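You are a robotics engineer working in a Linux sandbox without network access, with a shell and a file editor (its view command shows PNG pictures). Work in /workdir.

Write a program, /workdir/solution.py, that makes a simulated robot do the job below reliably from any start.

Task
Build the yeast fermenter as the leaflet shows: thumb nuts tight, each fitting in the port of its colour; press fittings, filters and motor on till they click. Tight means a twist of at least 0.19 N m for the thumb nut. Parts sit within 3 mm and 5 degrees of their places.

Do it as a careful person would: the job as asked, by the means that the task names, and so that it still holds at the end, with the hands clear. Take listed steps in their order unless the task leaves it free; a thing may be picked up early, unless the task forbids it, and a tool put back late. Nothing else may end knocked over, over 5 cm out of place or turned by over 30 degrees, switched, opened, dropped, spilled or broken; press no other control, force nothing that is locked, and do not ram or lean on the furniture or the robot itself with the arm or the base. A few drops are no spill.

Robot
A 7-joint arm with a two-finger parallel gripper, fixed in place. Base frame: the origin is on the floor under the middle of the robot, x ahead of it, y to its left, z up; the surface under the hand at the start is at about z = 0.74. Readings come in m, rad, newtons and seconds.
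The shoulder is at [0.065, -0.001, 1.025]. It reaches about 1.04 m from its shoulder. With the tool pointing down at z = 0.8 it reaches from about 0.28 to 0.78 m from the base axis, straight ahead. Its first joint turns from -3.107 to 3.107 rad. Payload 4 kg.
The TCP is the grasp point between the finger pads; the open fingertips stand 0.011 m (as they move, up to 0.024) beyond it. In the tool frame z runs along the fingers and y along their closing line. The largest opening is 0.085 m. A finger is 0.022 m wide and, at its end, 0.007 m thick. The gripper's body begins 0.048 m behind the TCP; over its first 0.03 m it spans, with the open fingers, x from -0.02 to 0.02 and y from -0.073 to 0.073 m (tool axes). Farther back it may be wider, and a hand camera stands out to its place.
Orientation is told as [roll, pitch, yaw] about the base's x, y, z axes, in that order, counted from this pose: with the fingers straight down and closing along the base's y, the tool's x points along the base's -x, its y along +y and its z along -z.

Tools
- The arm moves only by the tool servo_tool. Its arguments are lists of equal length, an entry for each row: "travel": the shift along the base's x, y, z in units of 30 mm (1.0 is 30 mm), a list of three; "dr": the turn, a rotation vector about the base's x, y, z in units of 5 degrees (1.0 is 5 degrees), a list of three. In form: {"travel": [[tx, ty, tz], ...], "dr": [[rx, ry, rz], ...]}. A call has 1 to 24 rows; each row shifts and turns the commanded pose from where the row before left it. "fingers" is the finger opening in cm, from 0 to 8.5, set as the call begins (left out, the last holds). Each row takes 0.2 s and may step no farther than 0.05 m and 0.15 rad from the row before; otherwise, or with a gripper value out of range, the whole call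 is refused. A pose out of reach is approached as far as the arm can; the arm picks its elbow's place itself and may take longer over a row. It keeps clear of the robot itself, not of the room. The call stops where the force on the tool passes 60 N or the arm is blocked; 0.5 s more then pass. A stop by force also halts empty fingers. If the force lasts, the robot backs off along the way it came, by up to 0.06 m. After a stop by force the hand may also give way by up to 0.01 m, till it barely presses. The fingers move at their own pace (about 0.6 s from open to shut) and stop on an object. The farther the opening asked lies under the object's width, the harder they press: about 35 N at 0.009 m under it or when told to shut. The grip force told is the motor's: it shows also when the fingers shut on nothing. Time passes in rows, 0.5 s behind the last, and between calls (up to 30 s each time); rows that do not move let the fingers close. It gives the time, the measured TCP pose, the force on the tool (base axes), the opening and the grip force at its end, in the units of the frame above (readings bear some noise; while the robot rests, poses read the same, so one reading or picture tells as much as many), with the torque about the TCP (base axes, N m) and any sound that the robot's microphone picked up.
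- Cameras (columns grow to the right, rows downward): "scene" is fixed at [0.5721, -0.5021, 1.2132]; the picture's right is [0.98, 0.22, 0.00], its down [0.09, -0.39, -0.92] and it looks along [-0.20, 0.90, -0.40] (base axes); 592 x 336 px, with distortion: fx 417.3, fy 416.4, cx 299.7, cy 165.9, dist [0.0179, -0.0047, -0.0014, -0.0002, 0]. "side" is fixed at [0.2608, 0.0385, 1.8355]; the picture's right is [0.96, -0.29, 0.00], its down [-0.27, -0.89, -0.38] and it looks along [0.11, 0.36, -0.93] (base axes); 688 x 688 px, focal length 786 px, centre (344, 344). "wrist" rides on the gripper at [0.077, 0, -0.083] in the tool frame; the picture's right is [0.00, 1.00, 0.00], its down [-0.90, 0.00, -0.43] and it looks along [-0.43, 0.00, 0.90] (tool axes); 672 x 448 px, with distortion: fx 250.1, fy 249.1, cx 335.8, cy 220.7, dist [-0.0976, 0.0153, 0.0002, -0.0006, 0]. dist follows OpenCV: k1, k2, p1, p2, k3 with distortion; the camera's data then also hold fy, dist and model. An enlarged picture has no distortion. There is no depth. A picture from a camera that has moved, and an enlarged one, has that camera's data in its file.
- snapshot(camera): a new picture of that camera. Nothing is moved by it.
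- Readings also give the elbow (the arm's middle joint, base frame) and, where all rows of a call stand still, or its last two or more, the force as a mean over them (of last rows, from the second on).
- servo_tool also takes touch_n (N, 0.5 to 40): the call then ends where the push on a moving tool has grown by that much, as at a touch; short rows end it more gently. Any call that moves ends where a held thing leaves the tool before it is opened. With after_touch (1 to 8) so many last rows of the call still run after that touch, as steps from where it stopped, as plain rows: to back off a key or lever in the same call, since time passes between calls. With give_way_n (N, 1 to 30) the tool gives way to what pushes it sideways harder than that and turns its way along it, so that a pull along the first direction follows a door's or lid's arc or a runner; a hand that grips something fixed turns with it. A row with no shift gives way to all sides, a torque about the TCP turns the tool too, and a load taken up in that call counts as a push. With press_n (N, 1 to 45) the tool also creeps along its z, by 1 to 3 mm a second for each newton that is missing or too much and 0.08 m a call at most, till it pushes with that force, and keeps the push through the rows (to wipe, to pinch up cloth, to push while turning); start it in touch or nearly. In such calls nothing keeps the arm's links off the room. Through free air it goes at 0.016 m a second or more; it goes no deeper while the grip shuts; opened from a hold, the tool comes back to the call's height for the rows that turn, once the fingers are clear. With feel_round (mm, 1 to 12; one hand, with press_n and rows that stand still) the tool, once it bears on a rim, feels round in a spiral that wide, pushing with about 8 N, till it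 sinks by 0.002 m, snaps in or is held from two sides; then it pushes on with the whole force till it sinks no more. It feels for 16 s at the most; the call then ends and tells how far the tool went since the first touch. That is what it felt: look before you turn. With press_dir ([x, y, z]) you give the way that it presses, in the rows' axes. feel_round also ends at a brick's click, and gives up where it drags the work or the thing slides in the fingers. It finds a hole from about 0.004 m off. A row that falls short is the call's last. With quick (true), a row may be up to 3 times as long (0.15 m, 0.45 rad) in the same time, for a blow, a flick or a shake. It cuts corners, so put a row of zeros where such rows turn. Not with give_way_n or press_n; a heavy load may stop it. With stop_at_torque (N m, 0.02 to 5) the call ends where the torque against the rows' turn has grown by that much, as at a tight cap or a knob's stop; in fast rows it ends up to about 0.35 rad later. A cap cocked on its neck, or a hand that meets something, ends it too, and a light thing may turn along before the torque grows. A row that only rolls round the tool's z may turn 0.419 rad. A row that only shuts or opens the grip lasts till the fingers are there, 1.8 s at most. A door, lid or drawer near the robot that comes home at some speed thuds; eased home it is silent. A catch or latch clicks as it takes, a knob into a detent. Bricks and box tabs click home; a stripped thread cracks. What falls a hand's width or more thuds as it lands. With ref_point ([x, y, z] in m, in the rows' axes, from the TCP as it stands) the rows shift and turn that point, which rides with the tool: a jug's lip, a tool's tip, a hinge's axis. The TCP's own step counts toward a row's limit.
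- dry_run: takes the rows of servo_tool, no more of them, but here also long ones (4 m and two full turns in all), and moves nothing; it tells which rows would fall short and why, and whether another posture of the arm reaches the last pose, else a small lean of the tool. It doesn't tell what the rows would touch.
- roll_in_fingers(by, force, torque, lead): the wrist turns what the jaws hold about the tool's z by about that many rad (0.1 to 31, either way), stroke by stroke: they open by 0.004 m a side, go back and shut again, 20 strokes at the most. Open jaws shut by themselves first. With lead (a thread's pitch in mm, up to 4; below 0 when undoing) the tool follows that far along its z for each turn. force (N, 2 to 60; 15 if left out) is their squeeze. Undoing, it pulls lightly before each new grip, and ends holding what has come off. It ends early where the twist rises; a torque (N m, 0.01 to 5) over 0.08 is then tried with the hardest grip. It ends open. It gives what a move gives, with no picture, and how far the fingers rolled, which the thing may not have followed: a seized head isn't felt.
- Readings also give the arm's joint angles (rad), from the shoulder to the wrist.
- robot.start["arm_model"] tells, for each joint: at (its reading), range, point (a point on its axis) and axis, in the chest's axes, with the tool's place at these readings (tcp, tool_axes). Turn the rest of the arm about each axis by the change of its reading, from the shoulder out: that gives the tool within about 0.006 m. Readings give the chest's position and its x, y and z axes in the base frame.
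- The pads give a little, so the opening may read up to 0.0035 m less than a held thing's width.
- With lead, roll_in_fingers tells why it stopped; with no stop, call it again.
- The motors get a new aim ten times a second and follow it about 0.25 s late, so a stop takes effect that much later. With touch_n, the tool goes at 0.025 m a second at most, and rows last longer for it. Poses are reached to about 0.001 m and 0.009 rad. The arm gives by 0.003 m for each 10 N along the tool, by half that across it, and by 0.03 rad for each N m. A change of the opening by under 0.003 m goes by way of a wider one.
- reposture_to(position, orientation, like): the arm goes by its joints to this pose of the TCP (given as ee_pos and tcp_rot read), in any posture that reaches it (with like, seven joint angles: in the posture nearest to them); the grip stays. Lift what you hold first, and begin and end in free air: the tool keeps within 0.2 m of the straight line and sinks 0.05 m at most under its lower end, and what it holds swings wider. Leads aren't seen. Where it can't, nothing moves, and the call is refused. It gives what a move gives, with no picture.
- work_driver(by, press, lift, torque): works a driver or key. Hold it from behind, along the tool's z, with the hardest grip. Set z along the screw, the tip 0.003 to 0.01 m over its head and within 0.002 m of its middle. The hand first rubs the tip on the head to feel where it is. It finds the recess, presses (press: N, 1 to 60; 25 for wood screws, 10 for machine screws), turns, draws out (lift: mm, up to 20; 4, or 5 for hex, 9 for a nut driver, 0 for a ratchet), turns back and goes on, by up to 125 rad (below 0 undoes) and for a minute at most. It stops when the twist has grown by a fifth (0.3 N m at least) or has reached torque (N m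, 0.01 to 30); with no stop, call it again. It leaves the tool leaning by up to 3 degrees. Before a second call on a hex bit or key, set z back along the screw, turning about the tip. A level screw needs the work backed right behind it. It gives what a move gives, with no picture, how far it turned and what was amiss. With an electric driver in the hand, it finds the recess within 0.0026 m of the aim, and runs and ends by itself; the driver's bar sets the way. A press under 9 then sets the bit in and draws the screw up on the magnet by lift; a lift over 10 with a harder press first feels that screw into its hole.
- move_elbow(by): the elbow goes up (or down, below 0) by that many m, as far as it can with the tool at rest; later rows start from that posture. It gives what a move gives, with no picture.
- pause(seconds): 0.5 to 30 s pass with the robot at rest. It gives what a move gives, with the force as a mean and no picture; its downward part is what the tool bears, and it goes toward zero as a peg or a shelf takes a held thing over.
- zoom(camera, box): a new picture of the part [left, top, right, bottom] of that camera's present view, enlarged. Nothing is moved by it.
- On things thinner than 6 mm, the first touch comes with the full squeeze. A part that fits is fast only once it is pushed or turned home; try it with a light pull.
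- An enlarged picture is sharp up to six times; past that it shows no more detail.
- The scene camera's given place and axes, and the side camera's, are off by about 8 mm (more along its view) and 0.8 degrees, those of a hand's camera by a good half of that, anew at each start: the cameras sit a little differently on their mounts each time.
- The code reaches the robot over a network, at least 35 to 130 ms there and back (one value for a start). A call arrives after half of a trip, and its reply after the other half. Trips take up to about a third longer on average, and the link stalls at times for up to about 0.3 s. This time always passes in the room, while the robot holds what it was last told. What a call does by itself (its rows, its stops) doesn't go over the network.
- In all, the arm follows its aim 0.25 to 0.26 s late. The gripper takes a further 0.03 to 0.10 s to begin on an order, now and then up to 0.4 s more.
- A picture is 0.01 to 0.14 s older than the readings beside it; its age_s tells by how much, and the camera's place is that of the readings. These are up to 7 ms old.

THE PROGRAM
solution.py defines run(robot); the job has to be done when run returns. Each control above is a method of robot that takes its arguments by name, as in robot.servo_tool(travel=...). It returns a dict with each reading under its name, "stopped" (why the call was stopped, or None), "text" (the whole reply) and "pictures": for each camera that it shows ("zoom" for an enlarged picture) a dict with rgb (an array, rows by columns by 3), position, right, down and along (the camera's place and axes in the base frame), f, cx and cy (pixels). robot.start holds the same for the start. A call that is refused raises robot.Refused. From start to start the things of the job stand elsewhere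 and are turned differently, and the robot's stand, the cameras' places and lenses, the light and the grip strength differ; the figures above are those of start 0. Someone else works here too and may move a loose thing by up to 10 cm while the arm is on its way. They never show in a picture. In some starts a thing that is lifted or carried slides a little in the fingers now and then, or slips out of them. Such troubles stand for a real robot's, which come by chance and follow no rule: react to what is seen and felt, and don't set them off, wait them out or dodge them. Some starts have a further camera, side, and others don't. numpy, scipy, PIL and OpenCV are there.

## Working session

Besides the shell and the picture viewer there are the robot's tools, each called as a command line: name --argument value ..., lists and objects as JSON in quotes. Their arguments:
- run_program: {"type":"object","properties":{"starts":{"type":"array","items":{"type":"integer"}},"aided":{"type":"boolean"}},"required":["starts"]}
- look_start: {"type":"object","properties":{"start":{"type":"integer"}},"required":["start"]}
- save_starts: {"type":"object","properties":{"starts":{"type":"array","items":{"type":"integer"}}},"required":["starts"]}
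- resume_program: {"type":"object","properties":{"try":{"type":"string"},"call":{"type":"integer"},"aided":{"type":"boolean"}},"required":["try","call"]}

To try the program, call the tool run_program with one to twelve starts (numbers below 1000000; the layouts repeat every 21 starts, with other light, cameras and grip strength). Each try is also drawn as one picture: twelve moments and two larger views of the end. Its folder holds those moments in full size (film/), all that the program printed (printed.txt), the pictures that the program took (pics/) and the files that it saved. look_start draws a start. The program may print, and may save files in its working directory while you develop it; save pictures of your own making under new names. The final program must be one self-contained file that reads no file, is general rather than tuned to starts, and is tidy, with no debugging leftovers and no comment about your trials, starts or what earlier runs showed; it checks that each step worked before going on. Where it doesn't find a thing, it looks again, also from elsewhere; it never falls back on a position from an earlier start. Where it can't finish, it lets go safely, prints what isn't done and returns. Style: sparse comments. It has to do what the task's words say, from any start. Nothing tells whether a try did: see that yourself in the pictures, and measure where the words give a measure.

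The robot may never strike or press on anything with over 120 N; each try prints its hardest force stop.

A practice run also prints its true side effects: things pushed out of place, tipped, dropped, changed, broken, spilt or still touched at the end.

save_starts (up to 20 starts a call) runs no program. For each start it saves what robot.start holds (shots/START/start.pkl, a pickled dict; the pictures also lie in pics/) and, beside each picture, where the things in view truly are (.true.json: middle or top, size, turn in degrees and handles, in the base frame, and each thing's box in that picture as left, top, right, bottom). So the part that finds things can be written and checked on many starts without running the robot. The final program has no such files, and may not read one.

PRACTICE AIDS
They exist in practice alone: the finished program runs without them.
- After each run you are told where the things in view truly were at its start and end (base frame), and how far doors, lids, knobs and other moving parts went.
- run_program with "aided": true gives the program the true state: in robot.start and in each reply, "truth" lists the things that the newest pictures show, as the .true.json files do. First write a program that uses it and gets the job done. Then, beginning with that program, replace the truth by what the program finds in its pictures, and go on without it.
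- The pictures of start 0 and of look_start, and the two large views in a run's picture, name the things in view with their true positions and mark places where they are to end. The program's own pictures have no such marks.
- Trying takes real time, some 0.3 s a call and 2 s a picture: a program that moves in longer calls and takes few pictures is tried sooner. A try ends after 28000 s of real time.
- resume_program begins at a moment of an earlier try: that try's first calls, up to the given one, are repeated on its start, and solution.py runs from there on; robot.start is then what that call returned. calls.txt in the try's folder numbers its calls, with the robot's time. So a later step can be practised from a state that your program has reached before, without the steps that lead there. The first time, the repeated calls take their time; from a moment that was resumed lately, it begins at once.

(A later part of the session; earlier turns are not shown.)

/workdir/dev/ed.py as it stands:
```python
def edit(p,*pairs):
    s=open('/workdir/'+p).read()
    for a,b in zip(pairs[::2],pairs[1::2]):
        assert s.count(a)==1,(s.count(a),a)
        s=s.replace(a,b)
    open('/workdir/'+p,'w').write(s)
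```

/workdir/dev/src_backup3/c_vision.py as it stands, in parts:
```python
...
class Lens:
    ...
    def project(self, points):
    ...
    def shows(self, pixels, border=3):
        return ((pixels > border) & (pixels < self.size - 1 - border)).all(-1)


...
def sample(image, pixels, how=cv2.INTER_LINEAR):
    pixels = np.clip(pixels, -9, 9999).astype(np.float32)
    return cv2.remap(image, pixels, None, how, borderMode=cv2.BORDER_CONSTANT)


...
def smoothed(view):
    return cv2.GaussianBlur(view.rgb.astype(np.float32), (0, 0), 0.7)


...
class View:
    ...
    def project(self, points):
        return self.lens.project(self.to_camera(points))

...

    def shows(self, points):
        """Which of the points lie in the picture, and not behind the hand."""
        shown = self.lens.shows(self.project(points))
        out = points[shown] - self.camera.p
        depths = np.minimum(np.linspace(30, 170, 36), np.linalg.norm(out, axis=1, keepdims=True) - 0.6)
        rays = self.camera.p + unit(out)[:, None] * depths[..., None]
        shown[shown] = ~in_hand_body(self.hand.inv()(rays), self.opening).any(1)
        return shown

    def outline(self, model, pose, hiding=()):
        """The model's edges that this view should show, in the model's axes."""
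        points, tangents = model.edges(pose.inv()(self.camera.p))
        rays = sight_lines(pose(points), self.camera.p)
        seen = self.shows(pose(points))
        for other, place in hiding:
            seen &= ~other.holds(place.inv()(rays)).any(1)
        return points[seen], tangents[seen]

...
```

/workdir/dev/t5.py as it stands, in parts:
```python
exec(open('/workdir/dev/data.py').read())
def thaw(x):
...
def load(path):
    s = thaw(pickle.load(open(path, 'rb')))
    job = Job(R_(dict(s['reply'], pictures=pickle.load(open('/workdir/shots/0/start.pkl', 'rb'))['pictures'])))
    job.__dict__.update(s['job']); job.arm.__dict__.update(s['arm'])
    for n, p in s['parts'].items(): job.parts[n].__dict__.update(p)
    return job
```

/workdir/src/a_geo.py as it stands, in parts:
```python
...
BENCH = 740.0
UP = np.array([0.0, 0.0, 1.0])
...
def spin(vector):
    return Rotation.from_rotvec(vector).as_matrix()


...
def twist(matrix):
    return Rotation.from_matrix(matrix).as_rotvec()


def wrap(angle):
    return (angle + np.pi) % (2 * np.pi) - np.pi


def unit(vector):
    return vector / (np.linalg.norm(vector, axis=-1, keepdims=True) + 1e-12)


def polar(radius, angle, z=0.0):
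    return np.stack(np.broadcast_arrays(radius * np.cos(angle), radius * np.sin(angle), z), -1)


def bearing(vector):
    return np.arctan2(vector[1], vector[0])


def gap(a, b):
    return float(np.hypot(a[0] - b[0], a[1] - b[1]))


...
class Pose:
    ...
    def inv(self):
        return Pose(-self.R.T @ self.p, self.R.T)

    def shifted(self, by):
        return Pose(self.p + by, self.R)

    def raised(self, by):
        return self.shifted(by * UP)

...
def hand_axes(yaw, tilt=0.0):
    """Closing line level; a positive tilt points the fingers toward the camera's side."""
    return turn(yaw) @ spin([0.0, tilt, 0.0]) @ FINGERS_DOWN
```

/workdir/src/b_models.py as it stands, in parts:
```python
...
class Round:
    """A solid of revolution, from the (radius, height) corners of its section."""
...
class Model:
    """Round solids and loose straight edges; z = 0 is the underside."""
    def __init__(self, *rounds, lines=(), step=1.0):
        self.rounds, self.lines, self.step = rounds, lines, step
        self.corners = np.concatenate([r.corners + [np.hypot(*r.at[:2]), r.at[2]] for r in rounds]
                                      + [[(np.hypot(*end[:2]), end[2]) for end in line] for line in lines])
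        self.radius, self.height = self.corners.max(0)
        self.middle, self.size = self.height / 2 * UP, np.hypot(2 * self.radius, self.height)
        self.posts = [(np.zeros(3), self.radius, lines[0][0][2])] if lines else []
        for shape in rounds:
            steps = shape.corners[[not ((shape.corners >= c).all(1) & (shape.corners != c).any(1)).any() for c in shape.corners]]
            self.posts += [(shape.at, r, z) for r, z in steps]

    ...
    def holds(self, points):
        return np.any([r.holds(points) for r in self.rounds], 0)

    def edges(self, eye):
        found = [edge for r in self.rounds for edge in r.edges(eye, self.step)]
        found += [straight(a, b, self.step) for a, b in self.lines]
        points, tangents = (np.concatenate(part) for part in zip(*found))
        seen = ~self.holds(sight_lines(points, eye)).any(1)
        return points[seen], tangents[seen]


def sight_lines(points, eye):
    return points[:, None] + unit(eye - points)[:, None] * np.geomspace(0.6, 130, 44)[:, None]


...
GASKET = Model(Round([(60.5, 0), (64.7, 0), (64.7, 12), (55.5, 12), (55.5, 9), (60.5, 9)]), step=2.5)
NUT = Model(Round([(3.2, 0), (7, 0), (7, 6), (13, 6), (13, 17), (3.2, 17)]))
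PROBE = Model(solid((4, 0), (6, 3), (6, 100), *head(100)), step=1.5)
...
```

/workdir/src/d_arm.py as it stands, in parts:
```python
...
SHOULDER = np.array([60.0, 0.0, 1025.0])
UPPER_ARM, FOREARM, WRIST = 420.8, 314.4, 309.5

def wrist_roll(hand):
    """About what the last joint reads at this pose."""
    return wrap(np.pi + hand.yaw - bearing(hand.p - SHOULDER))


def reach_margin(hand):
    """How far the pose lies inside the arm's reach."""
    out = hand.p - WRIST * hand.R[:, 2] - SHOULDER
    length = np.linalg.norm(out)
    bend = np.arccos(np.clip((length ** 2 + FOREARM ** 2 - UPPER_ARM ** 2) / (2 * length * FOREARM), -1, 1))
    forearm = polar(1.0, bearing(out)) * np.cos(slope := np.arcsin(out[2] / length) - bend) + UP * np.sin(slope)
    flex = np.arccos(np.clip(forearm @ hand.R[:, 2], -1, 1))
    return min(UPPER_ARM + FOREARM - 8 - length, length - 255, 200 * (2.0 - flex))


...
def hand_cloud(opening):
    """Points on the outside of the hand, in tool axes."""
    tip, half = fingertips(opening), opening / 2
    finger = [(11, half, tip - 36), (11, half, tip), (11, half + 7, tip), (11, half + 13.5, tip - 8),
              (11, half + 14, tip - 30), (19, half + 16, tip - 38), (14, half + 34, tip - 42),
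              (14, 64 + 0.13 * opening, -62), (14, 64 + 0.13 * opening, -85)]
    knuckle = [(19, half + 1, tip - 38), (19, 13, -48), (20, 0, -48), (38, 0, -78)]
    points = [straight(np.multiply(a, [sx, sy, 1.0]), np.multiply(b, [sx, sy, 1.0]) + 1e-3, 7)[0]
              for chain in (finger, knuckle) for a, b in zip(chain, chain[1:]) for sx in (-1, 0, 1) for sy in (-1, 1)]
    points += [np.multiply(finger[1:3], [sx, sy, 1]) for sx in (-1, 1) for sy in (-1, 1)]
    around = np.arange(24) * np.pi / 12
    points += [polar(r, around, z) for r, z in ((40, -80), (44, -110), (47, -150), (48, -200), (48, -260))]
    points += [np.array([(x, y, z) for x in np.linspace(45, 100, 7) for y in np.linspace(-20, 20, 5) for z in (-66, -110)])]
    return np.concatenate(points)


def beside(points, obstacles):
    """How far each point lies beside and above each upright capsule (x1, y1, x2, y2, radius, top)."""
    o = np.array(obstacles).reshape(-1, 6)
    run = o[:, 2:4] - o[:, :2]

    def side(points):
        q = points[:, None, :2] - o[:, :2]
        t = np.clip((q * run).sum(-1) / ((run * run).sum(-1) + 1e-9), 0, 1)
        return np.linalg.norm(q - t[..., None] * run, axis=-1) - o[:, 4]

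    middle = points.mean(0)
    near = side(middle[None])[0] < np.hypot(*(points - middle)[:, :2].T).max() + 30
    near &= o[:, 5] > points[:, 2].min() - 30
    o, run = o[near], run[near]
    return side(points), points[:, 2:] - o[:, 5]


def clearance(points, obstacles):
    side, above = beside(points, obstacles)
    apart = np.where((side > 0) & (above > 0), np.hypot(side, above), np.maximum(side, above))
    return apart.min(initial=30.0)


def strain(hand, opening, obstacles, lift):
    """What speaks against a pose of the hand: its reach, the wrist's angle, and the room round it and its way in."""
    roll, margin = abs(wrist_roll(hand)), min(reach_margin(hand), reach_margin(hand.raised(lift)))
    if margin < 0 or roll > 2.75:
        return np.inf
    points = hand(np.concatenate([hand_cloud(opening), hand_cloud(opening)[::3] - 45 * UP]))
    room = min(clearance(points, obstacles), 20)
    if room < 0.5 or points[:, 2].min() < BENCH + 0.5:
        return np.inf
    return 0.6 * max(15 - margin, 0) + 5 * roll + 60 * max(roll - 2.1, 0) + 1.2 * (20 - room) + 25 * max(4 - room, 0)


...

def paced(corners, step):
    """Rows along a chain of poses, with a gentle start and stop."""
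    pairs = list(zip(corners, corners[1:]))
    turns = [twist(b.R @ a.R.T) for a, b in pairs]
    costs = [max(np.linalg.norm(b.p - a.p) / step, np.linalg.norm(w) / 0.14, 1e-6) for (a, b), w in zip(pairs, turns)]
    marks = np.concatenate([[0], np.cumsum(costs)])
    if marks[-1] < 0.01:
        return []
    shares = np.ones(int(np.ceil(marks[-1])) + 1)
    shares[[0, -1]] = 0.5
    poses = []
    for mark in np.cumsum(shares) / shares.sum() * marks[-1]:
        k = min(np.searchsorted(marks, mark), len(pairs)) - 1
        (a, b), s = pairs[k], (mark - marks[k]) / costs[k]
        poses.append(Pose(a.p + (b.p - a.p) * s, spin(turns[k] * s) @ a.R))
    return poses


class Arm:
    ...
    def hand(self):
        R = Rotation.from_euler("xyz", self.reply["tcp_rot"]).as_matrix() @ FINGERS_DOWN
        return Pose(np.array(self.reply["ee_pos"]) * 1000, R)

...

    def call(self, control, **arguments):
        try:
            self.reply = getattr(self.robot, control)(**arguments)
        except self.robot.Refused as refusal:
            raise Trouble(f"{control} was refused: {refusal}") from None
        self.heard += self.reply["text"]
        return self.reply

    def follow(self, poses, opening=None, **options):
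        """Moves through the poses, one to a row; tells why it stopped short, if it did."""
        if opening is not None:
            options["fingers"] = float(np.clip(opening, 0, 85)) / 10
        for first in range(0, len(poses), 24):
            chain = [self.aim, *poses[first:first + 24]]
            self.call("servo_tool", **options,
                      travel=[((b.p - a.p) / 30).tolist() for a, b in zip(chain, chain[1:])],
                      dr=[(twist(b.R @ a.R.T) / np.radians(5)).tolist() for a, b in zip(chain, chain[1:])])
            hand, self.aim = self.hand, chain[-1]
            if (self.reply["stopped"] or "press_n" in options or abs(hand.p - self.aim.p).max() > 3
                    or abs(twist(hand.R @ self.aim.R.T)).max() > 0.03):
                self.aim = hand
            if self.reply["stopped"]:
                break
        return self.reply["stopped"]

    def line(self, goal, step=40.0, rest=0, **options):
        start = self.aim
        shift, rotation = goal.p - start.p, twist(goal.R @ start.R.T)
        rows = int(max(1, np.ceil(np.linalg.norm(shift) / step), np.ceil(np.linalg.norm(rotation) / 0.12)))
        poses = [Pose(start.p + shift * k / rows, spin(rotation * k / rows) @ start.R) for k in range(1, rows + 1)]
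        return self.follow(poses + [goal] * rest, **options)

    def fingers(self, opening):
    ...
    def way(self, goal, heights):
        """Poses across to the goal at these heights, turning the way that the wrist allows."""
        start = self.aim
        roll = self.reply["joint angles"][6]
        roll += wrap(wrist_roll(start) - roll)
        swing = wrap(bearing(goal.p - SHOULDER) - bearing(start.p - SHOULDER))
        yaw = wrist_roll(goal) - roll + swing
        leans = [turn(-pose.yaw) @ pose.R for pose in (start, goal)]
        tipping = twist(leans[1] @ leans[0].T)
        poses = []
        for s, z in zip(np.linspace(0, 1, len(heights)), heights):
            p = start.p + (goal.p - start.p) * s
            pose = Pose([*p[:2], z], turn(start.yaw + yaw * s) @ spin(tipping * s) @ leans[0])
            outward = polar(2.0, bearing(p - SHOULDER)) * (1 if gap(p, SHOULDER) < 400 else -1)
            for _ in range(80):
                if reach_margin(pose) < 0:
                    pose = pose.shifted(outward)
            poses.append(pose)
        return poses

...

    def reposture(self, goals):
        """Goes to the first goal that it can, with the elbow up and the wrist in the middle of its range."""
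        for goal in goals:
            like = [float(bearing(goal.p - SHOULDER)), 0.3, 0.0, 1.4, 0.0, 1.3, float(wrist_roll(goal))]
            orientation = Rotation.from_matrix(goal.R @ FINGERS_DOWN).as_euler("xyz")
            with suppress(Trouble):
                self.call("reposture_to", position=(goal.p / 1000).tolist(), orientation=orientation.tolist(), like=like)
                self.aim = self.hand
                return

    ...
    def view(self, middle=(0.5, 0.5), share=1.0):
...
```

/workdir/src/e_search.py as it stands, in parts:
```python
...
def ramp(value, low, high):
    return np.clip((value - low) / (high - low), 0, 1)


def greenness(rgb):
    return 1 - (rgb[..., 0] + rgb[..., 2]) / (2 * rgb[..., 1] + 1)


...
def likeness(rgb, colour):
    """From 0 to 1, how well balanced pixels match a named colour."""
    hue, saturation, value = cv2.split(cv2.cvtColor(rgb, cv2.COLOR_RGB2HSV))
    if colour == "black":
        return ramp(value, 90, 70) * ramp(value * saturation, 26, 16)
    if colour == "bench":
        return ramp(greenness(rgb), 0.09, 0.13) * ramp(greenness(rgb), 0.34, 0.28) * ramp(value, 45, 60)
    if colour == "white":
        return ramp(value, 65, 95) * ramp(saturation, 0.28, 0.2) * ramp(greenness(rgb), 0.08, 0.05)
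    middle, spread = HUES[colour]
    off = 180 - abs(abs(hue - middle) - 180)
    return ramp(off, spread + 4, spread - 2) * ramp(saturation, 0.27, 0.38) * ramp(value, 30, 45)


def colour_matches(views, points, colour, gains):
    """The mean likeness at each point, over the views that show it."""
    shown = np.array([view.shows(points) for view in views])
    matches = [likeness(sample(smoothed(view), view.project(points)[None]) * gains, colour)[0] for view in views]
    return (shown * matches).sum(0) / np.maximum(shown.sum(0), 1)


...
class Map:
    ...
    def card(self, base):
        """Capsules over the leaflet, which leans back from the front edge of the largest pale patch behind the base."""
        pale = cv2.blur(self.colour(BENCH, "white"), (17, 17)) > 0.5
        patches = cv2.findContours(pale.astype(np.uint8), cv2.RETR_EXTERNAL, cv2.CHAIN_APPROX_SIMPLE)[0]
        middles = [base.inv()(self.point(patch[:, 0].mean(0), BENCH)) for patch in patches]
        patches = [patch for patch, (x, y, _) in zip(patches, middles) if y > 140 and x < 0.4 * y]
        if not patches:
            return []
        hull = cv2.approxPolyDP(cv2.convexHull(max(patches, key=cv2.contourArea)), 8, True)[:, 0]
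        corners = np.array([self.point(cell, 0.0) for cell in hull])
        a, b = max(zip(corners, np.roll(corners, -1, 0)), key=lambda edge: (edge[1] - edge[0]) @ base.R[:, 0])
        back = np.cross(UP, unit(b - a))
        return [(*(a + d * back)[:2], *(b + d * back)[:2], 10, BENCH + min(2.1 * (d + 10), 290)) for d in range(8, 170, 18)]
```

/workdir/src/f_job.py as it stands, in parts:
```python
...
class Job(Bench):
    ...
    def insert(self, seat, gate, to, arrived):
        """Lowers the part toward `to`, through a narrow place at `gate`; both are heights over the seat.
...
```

View /tmp/m.jpg

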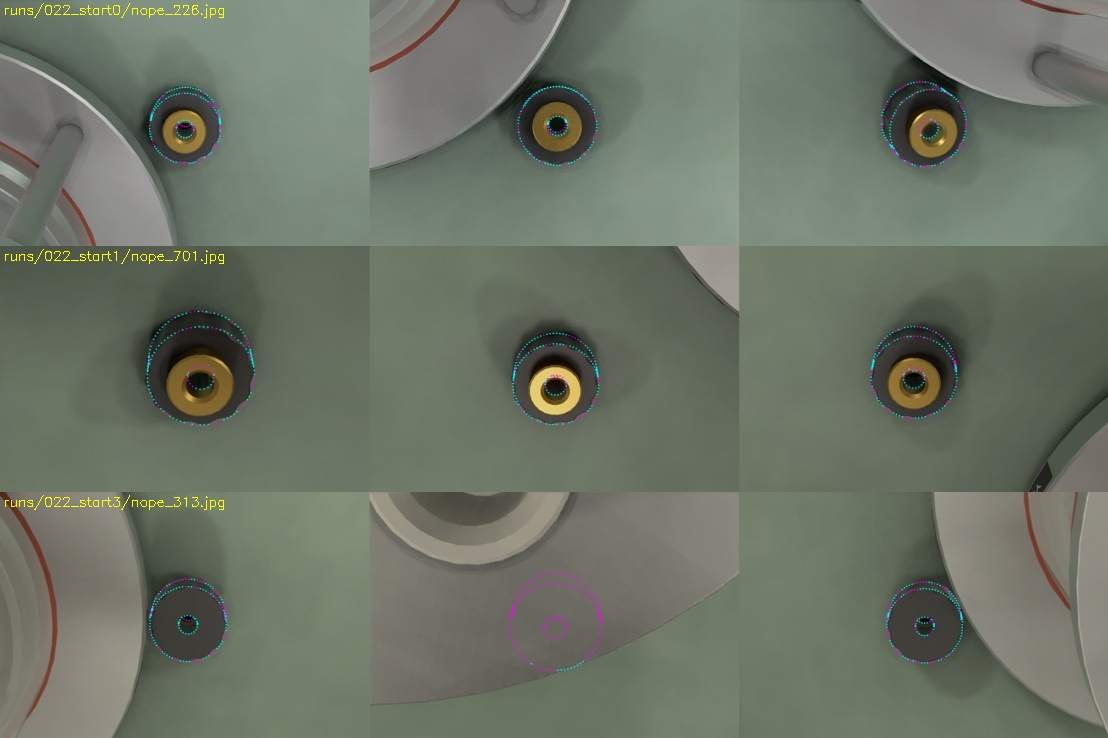

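```bash
cd /workdir; cp -r src dev/src_backup4; cat dev/ed.py; cat > /tmp/e.py <<'E'
import sys; sys.path.insert(0,'/workdir/dev')
from ed import edit
edit('src/b_models.py',
'NUT = Model(Round([(3.2, 0), (7, 0), (7, 6), (13, 6), (13, 17), (3.2, 17)]))',
'NUT = Model(Round([(4.2, 0), (7.8, 0), (7.8, 6), (13, 6), (13, 17), (3.2, 17), (3.2, 1)]))',
'''        return np.any([r.holds(points) for r in self.rounds], 0)
''','''        inside = (abs(points - self.middle) < [self.radius, self.radius, self.height / 2]).all(-1)
        inside[inside] = np.any([r.holds(points[inside]) for r in self.rounds], 0)
        return inside
''',
'''        self.radius, self.height = self.corners.max(0)
''','''        self.radius, self.height = self.corners.max(0)
''',
'''        seen = ~self.holds(sight_lines(points, eye)).any(1)
        return points[seen], tangents[seen]


def sight_lines(points, eye):
    return points[:, None] + unit(eye - points)[:, None] * np.geomspace(0.6, 130, 44)[:, None]
''','''        sight_lines = points[:, None] + unit(eye - points)[:, None] * np.geomspace(0.6, 130, 44)[:, None]
        seen = ~self.holds(sight_lines).any(1)
        return points[seen], tangents[seen]
''')
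edit('src/c_vision.py',
'''    def shows(self, points):
        """Which of the points lie in the picture, and not behind the hand."""
        shown = self.lens.shows(self.project(points))
''','''    def shows(self, points, hiding=()):
        """Which of the points lie in the picture, and behind neither the hand nor a hiding (solid, pose)."""
        shown = self.lens.shows(self.project(points))
        for other, place in hiding:
            ends, eye = place.inv()(points[shown])[:, None], place.inv()(self.camera.p)
            shown[shown] = ~other.holds(ends + (eye - ends) * np.linspace(0.07, 0.9, 56)[:, None] ** 2).any(1)
''',
'''        rays = sight_lines(pose(points), self.camera.p)
        seen = self.shows(pose(points))
        for other, place in hiding:
            seen &= ~other.holds(place.inv()(rays)).any(1)
''','''        seen = self.shows(pose(points), hiding)
''')
edit('src/d_arm.py',
'''def wrist_roll(hand):
    """About what the last joint reads at this pose."""
    return wrap(np.pi + hand.yaw - bearing(hand.p - SHOULDER))


def reach_margin(hand):
    """How far the pose lies inside the arm's reach."""
    out = hand.p - WRIST * hand.R[:, 2] - SHOULDER
    length = np.linalg.norm(out)
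    bend = np.arccos(np.clip((length ** 2 + FOREARM ** 2 - UPPER_ARM ** 2) / (2 * length * FOREARM), -1, 1))
    forearm = polar(1.0, bearing(out)) * np.cos(slope := np.arcsin(out[2] / length) - bend) + UP * np.sin(slope)
    flex = np.arccos(np.clip(forearm @ hand.R[:, 2], -1, 1))
    return min(UPPER_ARM + FOREARM - 8 - length, length - 255, 200 * (2.0 - flex))
''','''class Posture:
    """The arm at a pose of the hand, with the elbow up; `margin` tells how far the pose lies inside its reach."""

    def __init__(self, hand):
        x, y, z = hand.R.T
        self.wrist = hand.p - WRIST * z
        out = self.wrist - SHOULDER
        length = np.linalg.norm(out)
        bend = np.arccos(np.clip((length ** 2 + FOREARM ** 2 - UPPER_ARM ** 2) / (2 * length * FOREARM), -1, 1))
        slope = np.arcsin(out[2] / length) - bend
        self.forearm, self.side = polar(np.cos(slope), bearing(out), np.sin(slope)), polar(1.0, bearing(out) + np.pi / 2)
        flex, hinge = np.arccos(np.clip(self.forearm @ z, -1, 1)), unit(np.cross(self.forearm, z))
        over = hinge @ self.side < -0.35
        self.awkward = over or flex < 0.3
        self.roll = wrap(np.arctan2(x @ hinge, -y @ hinge) + np.pi * over)
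        self.margin = min(UPPER_ARM + FOREARM - 8 - length, length - 255, 200 * (2.0 - flex))

    def underside(self):
        rim = np.array([48 * self.side, -48 * self.side, -48 * UP, 48 * np.cross(self.forearm, self.side)])
        return np.concatenate([self.wrist - back * self.forearm + rim for back in range(0, 200, 40)])
''',
'''(14, 64 + 0.13 * opening, -62), (14, 64 + 0.13 * opening, -85)]''','''(14, 64 + 0.13 * opening, -62), (14, 64 + 0.13 * opening, -100)]''',
'''    points += [polar(r, around, z) for r, z in ((40, -80), (44, -110), (47, -150), (48, -200), (48, -260))]
    points += [np.array([(x, y, z) for x in np.linspace(45, 100, 7) for y in np.linspace(-20, 20, 5) for z in (-66, -110)])]
    return np.concatenate(points)


def beside(points, obstacles):
    """How far each point lies beside and above each upright capsule (x1, y1, x2, y2, radius, top)."""
    o = np.array(obstacles).reshape(-1, 6)
    run = o[:, 2:4] - o[:, :2]

    def side(points):
        q = points[:, None, :2] - o[:, :2]
        t = np.clip((q * run).sum(-1) / ((run * run).sum(-1) + 1e-9), 0, 1)
        return np.linalg.norm(q - t[..., None] * run, axis=-1) - o[:, 4]

    middle = points.mean(0)
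    near = side(middle[None])[0] < np.hypot(*(points - middle)[:, :2].T).max() + 30
    near &= o[:, 5] > points[:, 2].min() - 30
    o, run = o[near], run[near]
    return side(points), points[:, 2:] - o[:, 5]
''','''    points += [polar(r, around, z) for r, z in ((40, -80), (44, -110), (47, -150), (48, -200), (48, -260))]
    camera = product(np.linspace(64, 101, 6), np.linspace(-16, 16, 5), (-74, -113))
    bracket = product((48, 56), (-10, 0, 10), (-96,))
    sensor = product(np.linspace(42, 78, 5), np.linspace(-49, 49, 13), (-138, -172))
    return np.concatenate(points + [np.array([*camera, *bracket, *sensor])])


def prism(a, b, top, radius=0.0, half_width=0.0):
    """An obstacle that stands on the bench: a strip from a to b, grown by a radius."""
    return (a[0] + b[0]) / 2, (a[1] + b[1]) / 2, bearing(b - a), gap(a, b) / 2, half_width, radius, top


def beside(points, obstacles):
    """How far each point lies beside and above each obstacle near them."""
    def side(points, obstacles):
        x, y, angle, half_length, half_width, radius, _ = obstacles.T
        x, y = points[:, :1] - x, points[:, 1:2] - y
        u = abs(x * np.cos(angle) + y * np.sin(angle)) - half_length
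        v = abs(y * np.cos(angle) - x * np.sin(angle)) - half_width
        return np.hypot(np.maximum(u, 0), np.maximum(v, 0)) + np.minimum(np.maximum(u, v), 0) - radius

    obstacles, middle = np.array(obstacles).reshape(-1, 7), points.mean(0)
    near = side(middle[None], obstacles)[0] < np.hypot(*(points - middle)[:, :2].T).max() + 30
    near &= obstacles[:, -1] > points[:, 2].min() - 30
    return side(points, obstacles[near]), points[:, 2:] - obstacles[near, -1]


class Obstacles(list):
    def holds(self, points):
        if not points.size:
            return np.zeros(points.shape[:-1], bool)
        side, above = beside(points.reshape(-1, 3), self)
        return (np.maximum(side, above) < -1.5).any(1).reshape(points.shape[:-1])
''',
'''    roll, margin = abs(wrist_roll(hand)), min(reach_margin(hand), reach_margin(hand.raised(lift)))
''','''    posture = Posture(hand)
    roll, margin = abs(posture.roll), min(posture.margin, Posture(hand.raised(lift)).margin)
''',
'''    points = hand(np.concatenate([hand_cloud(opening), hand_cloud(opening)[::3] - 45 * UP]))
''','''    points = np.concatenate([hand(hand_cloud(opening)), hand(hand_cloud(opening)[::3] - 45 * UP), posture.underside()])
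''',
'''    return 0.6 * max(15 - margin, 0) + 5 * roll + 60 * max(roll - 2.1, 0) + 1.2 * (20 - room) + 25 * max(4 - room, 0)
''','''    return (0.6 * max(15 - margin, 0) + 5 * roll + 60 * max(roll - 2.1, 0) + 130 * posture.awkward
            + 1.2 * (20 - room) + 25 * max(4 - room, 0))
''',
'''def paced(corners, step):''','''def between(start, goal, step):
    shift, rotation = goal.p - start.p, twist(goal.R @ start.R.T)
    rows = int(max(1, np.ceil(np.linalg.norm(shift) / step), np.ceil(np.linalg.norm(rotation) / 0.142)))
    return [Pose(start.p + shift * k / rows, spin(rotation * k / rows) @ start.R) for k in range(1, rows + 1)]


def paced(corners, step):''',
'''        for first in range(0, len(poses), 24):
            chain = [self.aim, *poses[first:first + 24]]
''','''        while poses:
            poses = between(self.aim, poses[0], 48) + poses[1:]
            chain, poses = [self.aim, *poses[:24]], poses[24:]
''',
'''            hand, self.aim = self.hand, chain[-1]
            if (self.reply["stopped"] or "press_n" in options or abs(hand.p - self.aim.p).max() > 3
                    or abs(twist(hand.R @ self.aim.R.T)).max() > 0.03):
                self.aim = hand
''','''            arrived = self.is_at(chain[-1]) and not (self.reply["stopped"] or "press_n" in options)
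            self.aim = chain[-1] if arrived else self.hand
''',
'''    def call(self, control''','''    def is_at(self, pose, slack=3.0):
        return abs(self.hand.p - pose.p).max() < slack and abs(twist(self.hand.R @ pose.R.T)).max() < slack / 100

    def call(self, control''',
'''        start = self.aim
        shift, rotation = goal.p - start.p, twist(goal.R @ start.R.T)
        rows = int(max(1, np.ceil(np.linalg.norm(shift) / step), np.ceil(np.linalg.norm(rotation) / 0.12)))
        poses = [Pose(start.p + shift * k / rows, spin(rotation * k / rows) @ start.R) for k in range(1, rows + 1)]
        return self.follow(poses + [goal] * rest, **options)
''','''        return self.follow(between(self.aim, goal, step) + [goal] * rest, **options)
''',
'''        roll = self.reply["joint angles"][6]
        roll += wrap(wrist_roll(start) - roll)
        swing = wrap(bearing(goal.p - SHOULDER) - bearing(start.p - SHOULDER))
        yaw = wrist_roll(goal) - roll + swing
''','''        swing = wrap(bearing(goal.p - SHOULDER) - bearing(start.p - SHOULDER))
        yaw = Posture(goal).roll - self.reply["joint angles"][6] + swing
        yaw += wrap(goal.yaw - start.yaw - yaw)
''',
'''                if reach_margin(pose) < 0:
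                    pose = pose.shifted(outward)
''','''                if Posture(pose).margin >= 0:
                    break
                pose = pose.shifted(outward)
''',
'''    def reposture(self, goals):''','''    def rise(self, height):
        if self.aim.p[2] < height:
            top = self.way(self.aim, [height])[0]
            self.follow(paced([self.aim, self.aim.raised((height - self.aim.p[2]) / 2), top], 40))

    def unwind(self):
        """Rises clear of everything and takes the usual posture."""
        self.rise(BENCH + 400)
        azimuth = bearing(self.aim.p - SHOULDER)
        self.reposture([Pose(SHOULDER * [1, 1, 0] + polar(radius, azimuth, BENCH + 400), hand_axes(azimuth + np.pi))
                        for radius in (480, 520, 440)])

    def reposture(self, goals):''',
'''float(wrist_roll(goal))]''','''float(Posture(goal).roll)]''')
edit('src/e_search.py',
'''    if colour == "white":
        return ramp(value, 65, 95) * ramp(saturation, 0.28, 0.2) * ramp(greenness(rgb), 0.08, 0.05)
''','''    if colour in ("white", "steel"):
        bright = ramp(value, 65, 95) if colour == "white" else ramp(value, 40, 60)
        return bright * ramp(saturation, 0.28, 0.2) * ramp(greenness(rgb), 0.09, 0.06)
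''',
'''def colour_matches(views, points, colour, gains):
    """The mean likeness at each point, over the views that show it."""
    shown = np.array([view.shows(points) for view in views])
    matches = [likeness(sample(smoothed(view), view.project(points)[None]) * gains, colour)[0] for view in views]
    return (shown * matches).sum(0) / np.maximum(shown.sum(0), 1)
''','''def colour_matches(views, points, colour, gains, hiding=()):
    """The mean likeness at each point, over the views that show it, and which points any view shows."""
    shown = np.array([view.shows(points, hiding) for view in views])
    matches = [likeness(sample(smoothed(view), view.project(points)[None]) * gains, colour)[0] for view in views]
    return (shown * matches).sum(0) / np.maximum(shown.sum(0), 1), shown.any(0)
''',
'"""Capsules over the leaflet,','"""Obstacles for the leaflet,',
'''[(*(a + d * back)[:2], *(b + d * back)[:2], 10, BENCH + min(2.1 * (d + 10), 290)) for d in range(8, 170, 18)]''',
'''[prism(a + d * back, b + d * back, BENCH + min(2.1 * (d + 10), 290), 10) for d in range(8, 170, 18)]''')
E
python3 /tmp/e.py; python3 - <<'E'
import json,glob,numpy as np
for s in range(21):
    T={}
    for f in glob.glob(f'/workdir/shots/{s}/pics/*.true.json')+glob.glob(f'/workdir/shots/{s}/*.true.json'):
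        j=json.load(open(f)); j=j if isinstance(j,list) else j.get('things',j)
        for t in j: T[t['name']]=np.array(t['centre'])*1000
    try: print(s,[round(float(np.hypot(*(T[n]-T['sparger tube'])[:2]))) for n in T if 'probe' in n and 0]+[(n[0],round(float(np.hypot(*(T[n]-T['sparger tube'])[:2])))) for n in sorted(T) if 'probe' in n], round(float(np.hypot(*(T['stirrer shaft']-T['condenser'])[:2]))),end='; ')
    except Exception as e: print(s,'?',end='; ')
E
```

```text
def edit(p,*pairs):
    s=open('/workdir/'+p).read()
    for a,b in zip(pairs[::2],pairs[1::2]):
        assert s.count(a)==1,(s.count(a),a)
        s=s.replace(a,b)
    open('/workdir/'+p,'w').write(s)
0 [('a', 150), ('o', 100), ('t', 49)] 55; 1 [('a', 150), ('o', 100), ('t', 51)] 55; 2 [('a', 150), ('o', 100), ('t', 49)] 55; 3 [('a', 151), ('o', 100), ('t', 50)] 54; 4 [('a', 150), ('o', 100), ('t', 50)] 55; 5 [('a', 151), ('o', 100), ('t', 50)] 55; 6 [('a', 151), ('o', 100), ('t', 51)] 55; 7 [('a', 150), ('o', 100), ('t', 50)] 54; 8 [('a', 150), ('o', 101), ('t', 50)] 55; 9 [('a', 150), ('o', 100), ('t', 50)] 54; 10 [('a', 149), ('o', 100), ('t', 50)] 55; 11 [('a', 150), ('o', 99), ('t', 50)] 55; 12 [('a', 150), ('o', 100), ('t', 50)] 55; 13 [('a', 150), ('o', 100), ('t', 50)] 55; 14 [('a', 150), ('o', 100), ('t', 50)] 55; 15 [('a', 150), ('o', 99), ('t', 50)] 55; 16 [('a', 150), ('o', 100), ('t', 50)] 55; 17 [('a', 150), ('o', 100), ('t', 50)] 54; 18 [('a', 150), ('o', 100), ('t', 50)] 55; 19 [('a', 150), ('o', 100), ('t', 50)] 55; 20 [('a', 150), ('o', 100), ('t', 50)] 55; 
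```

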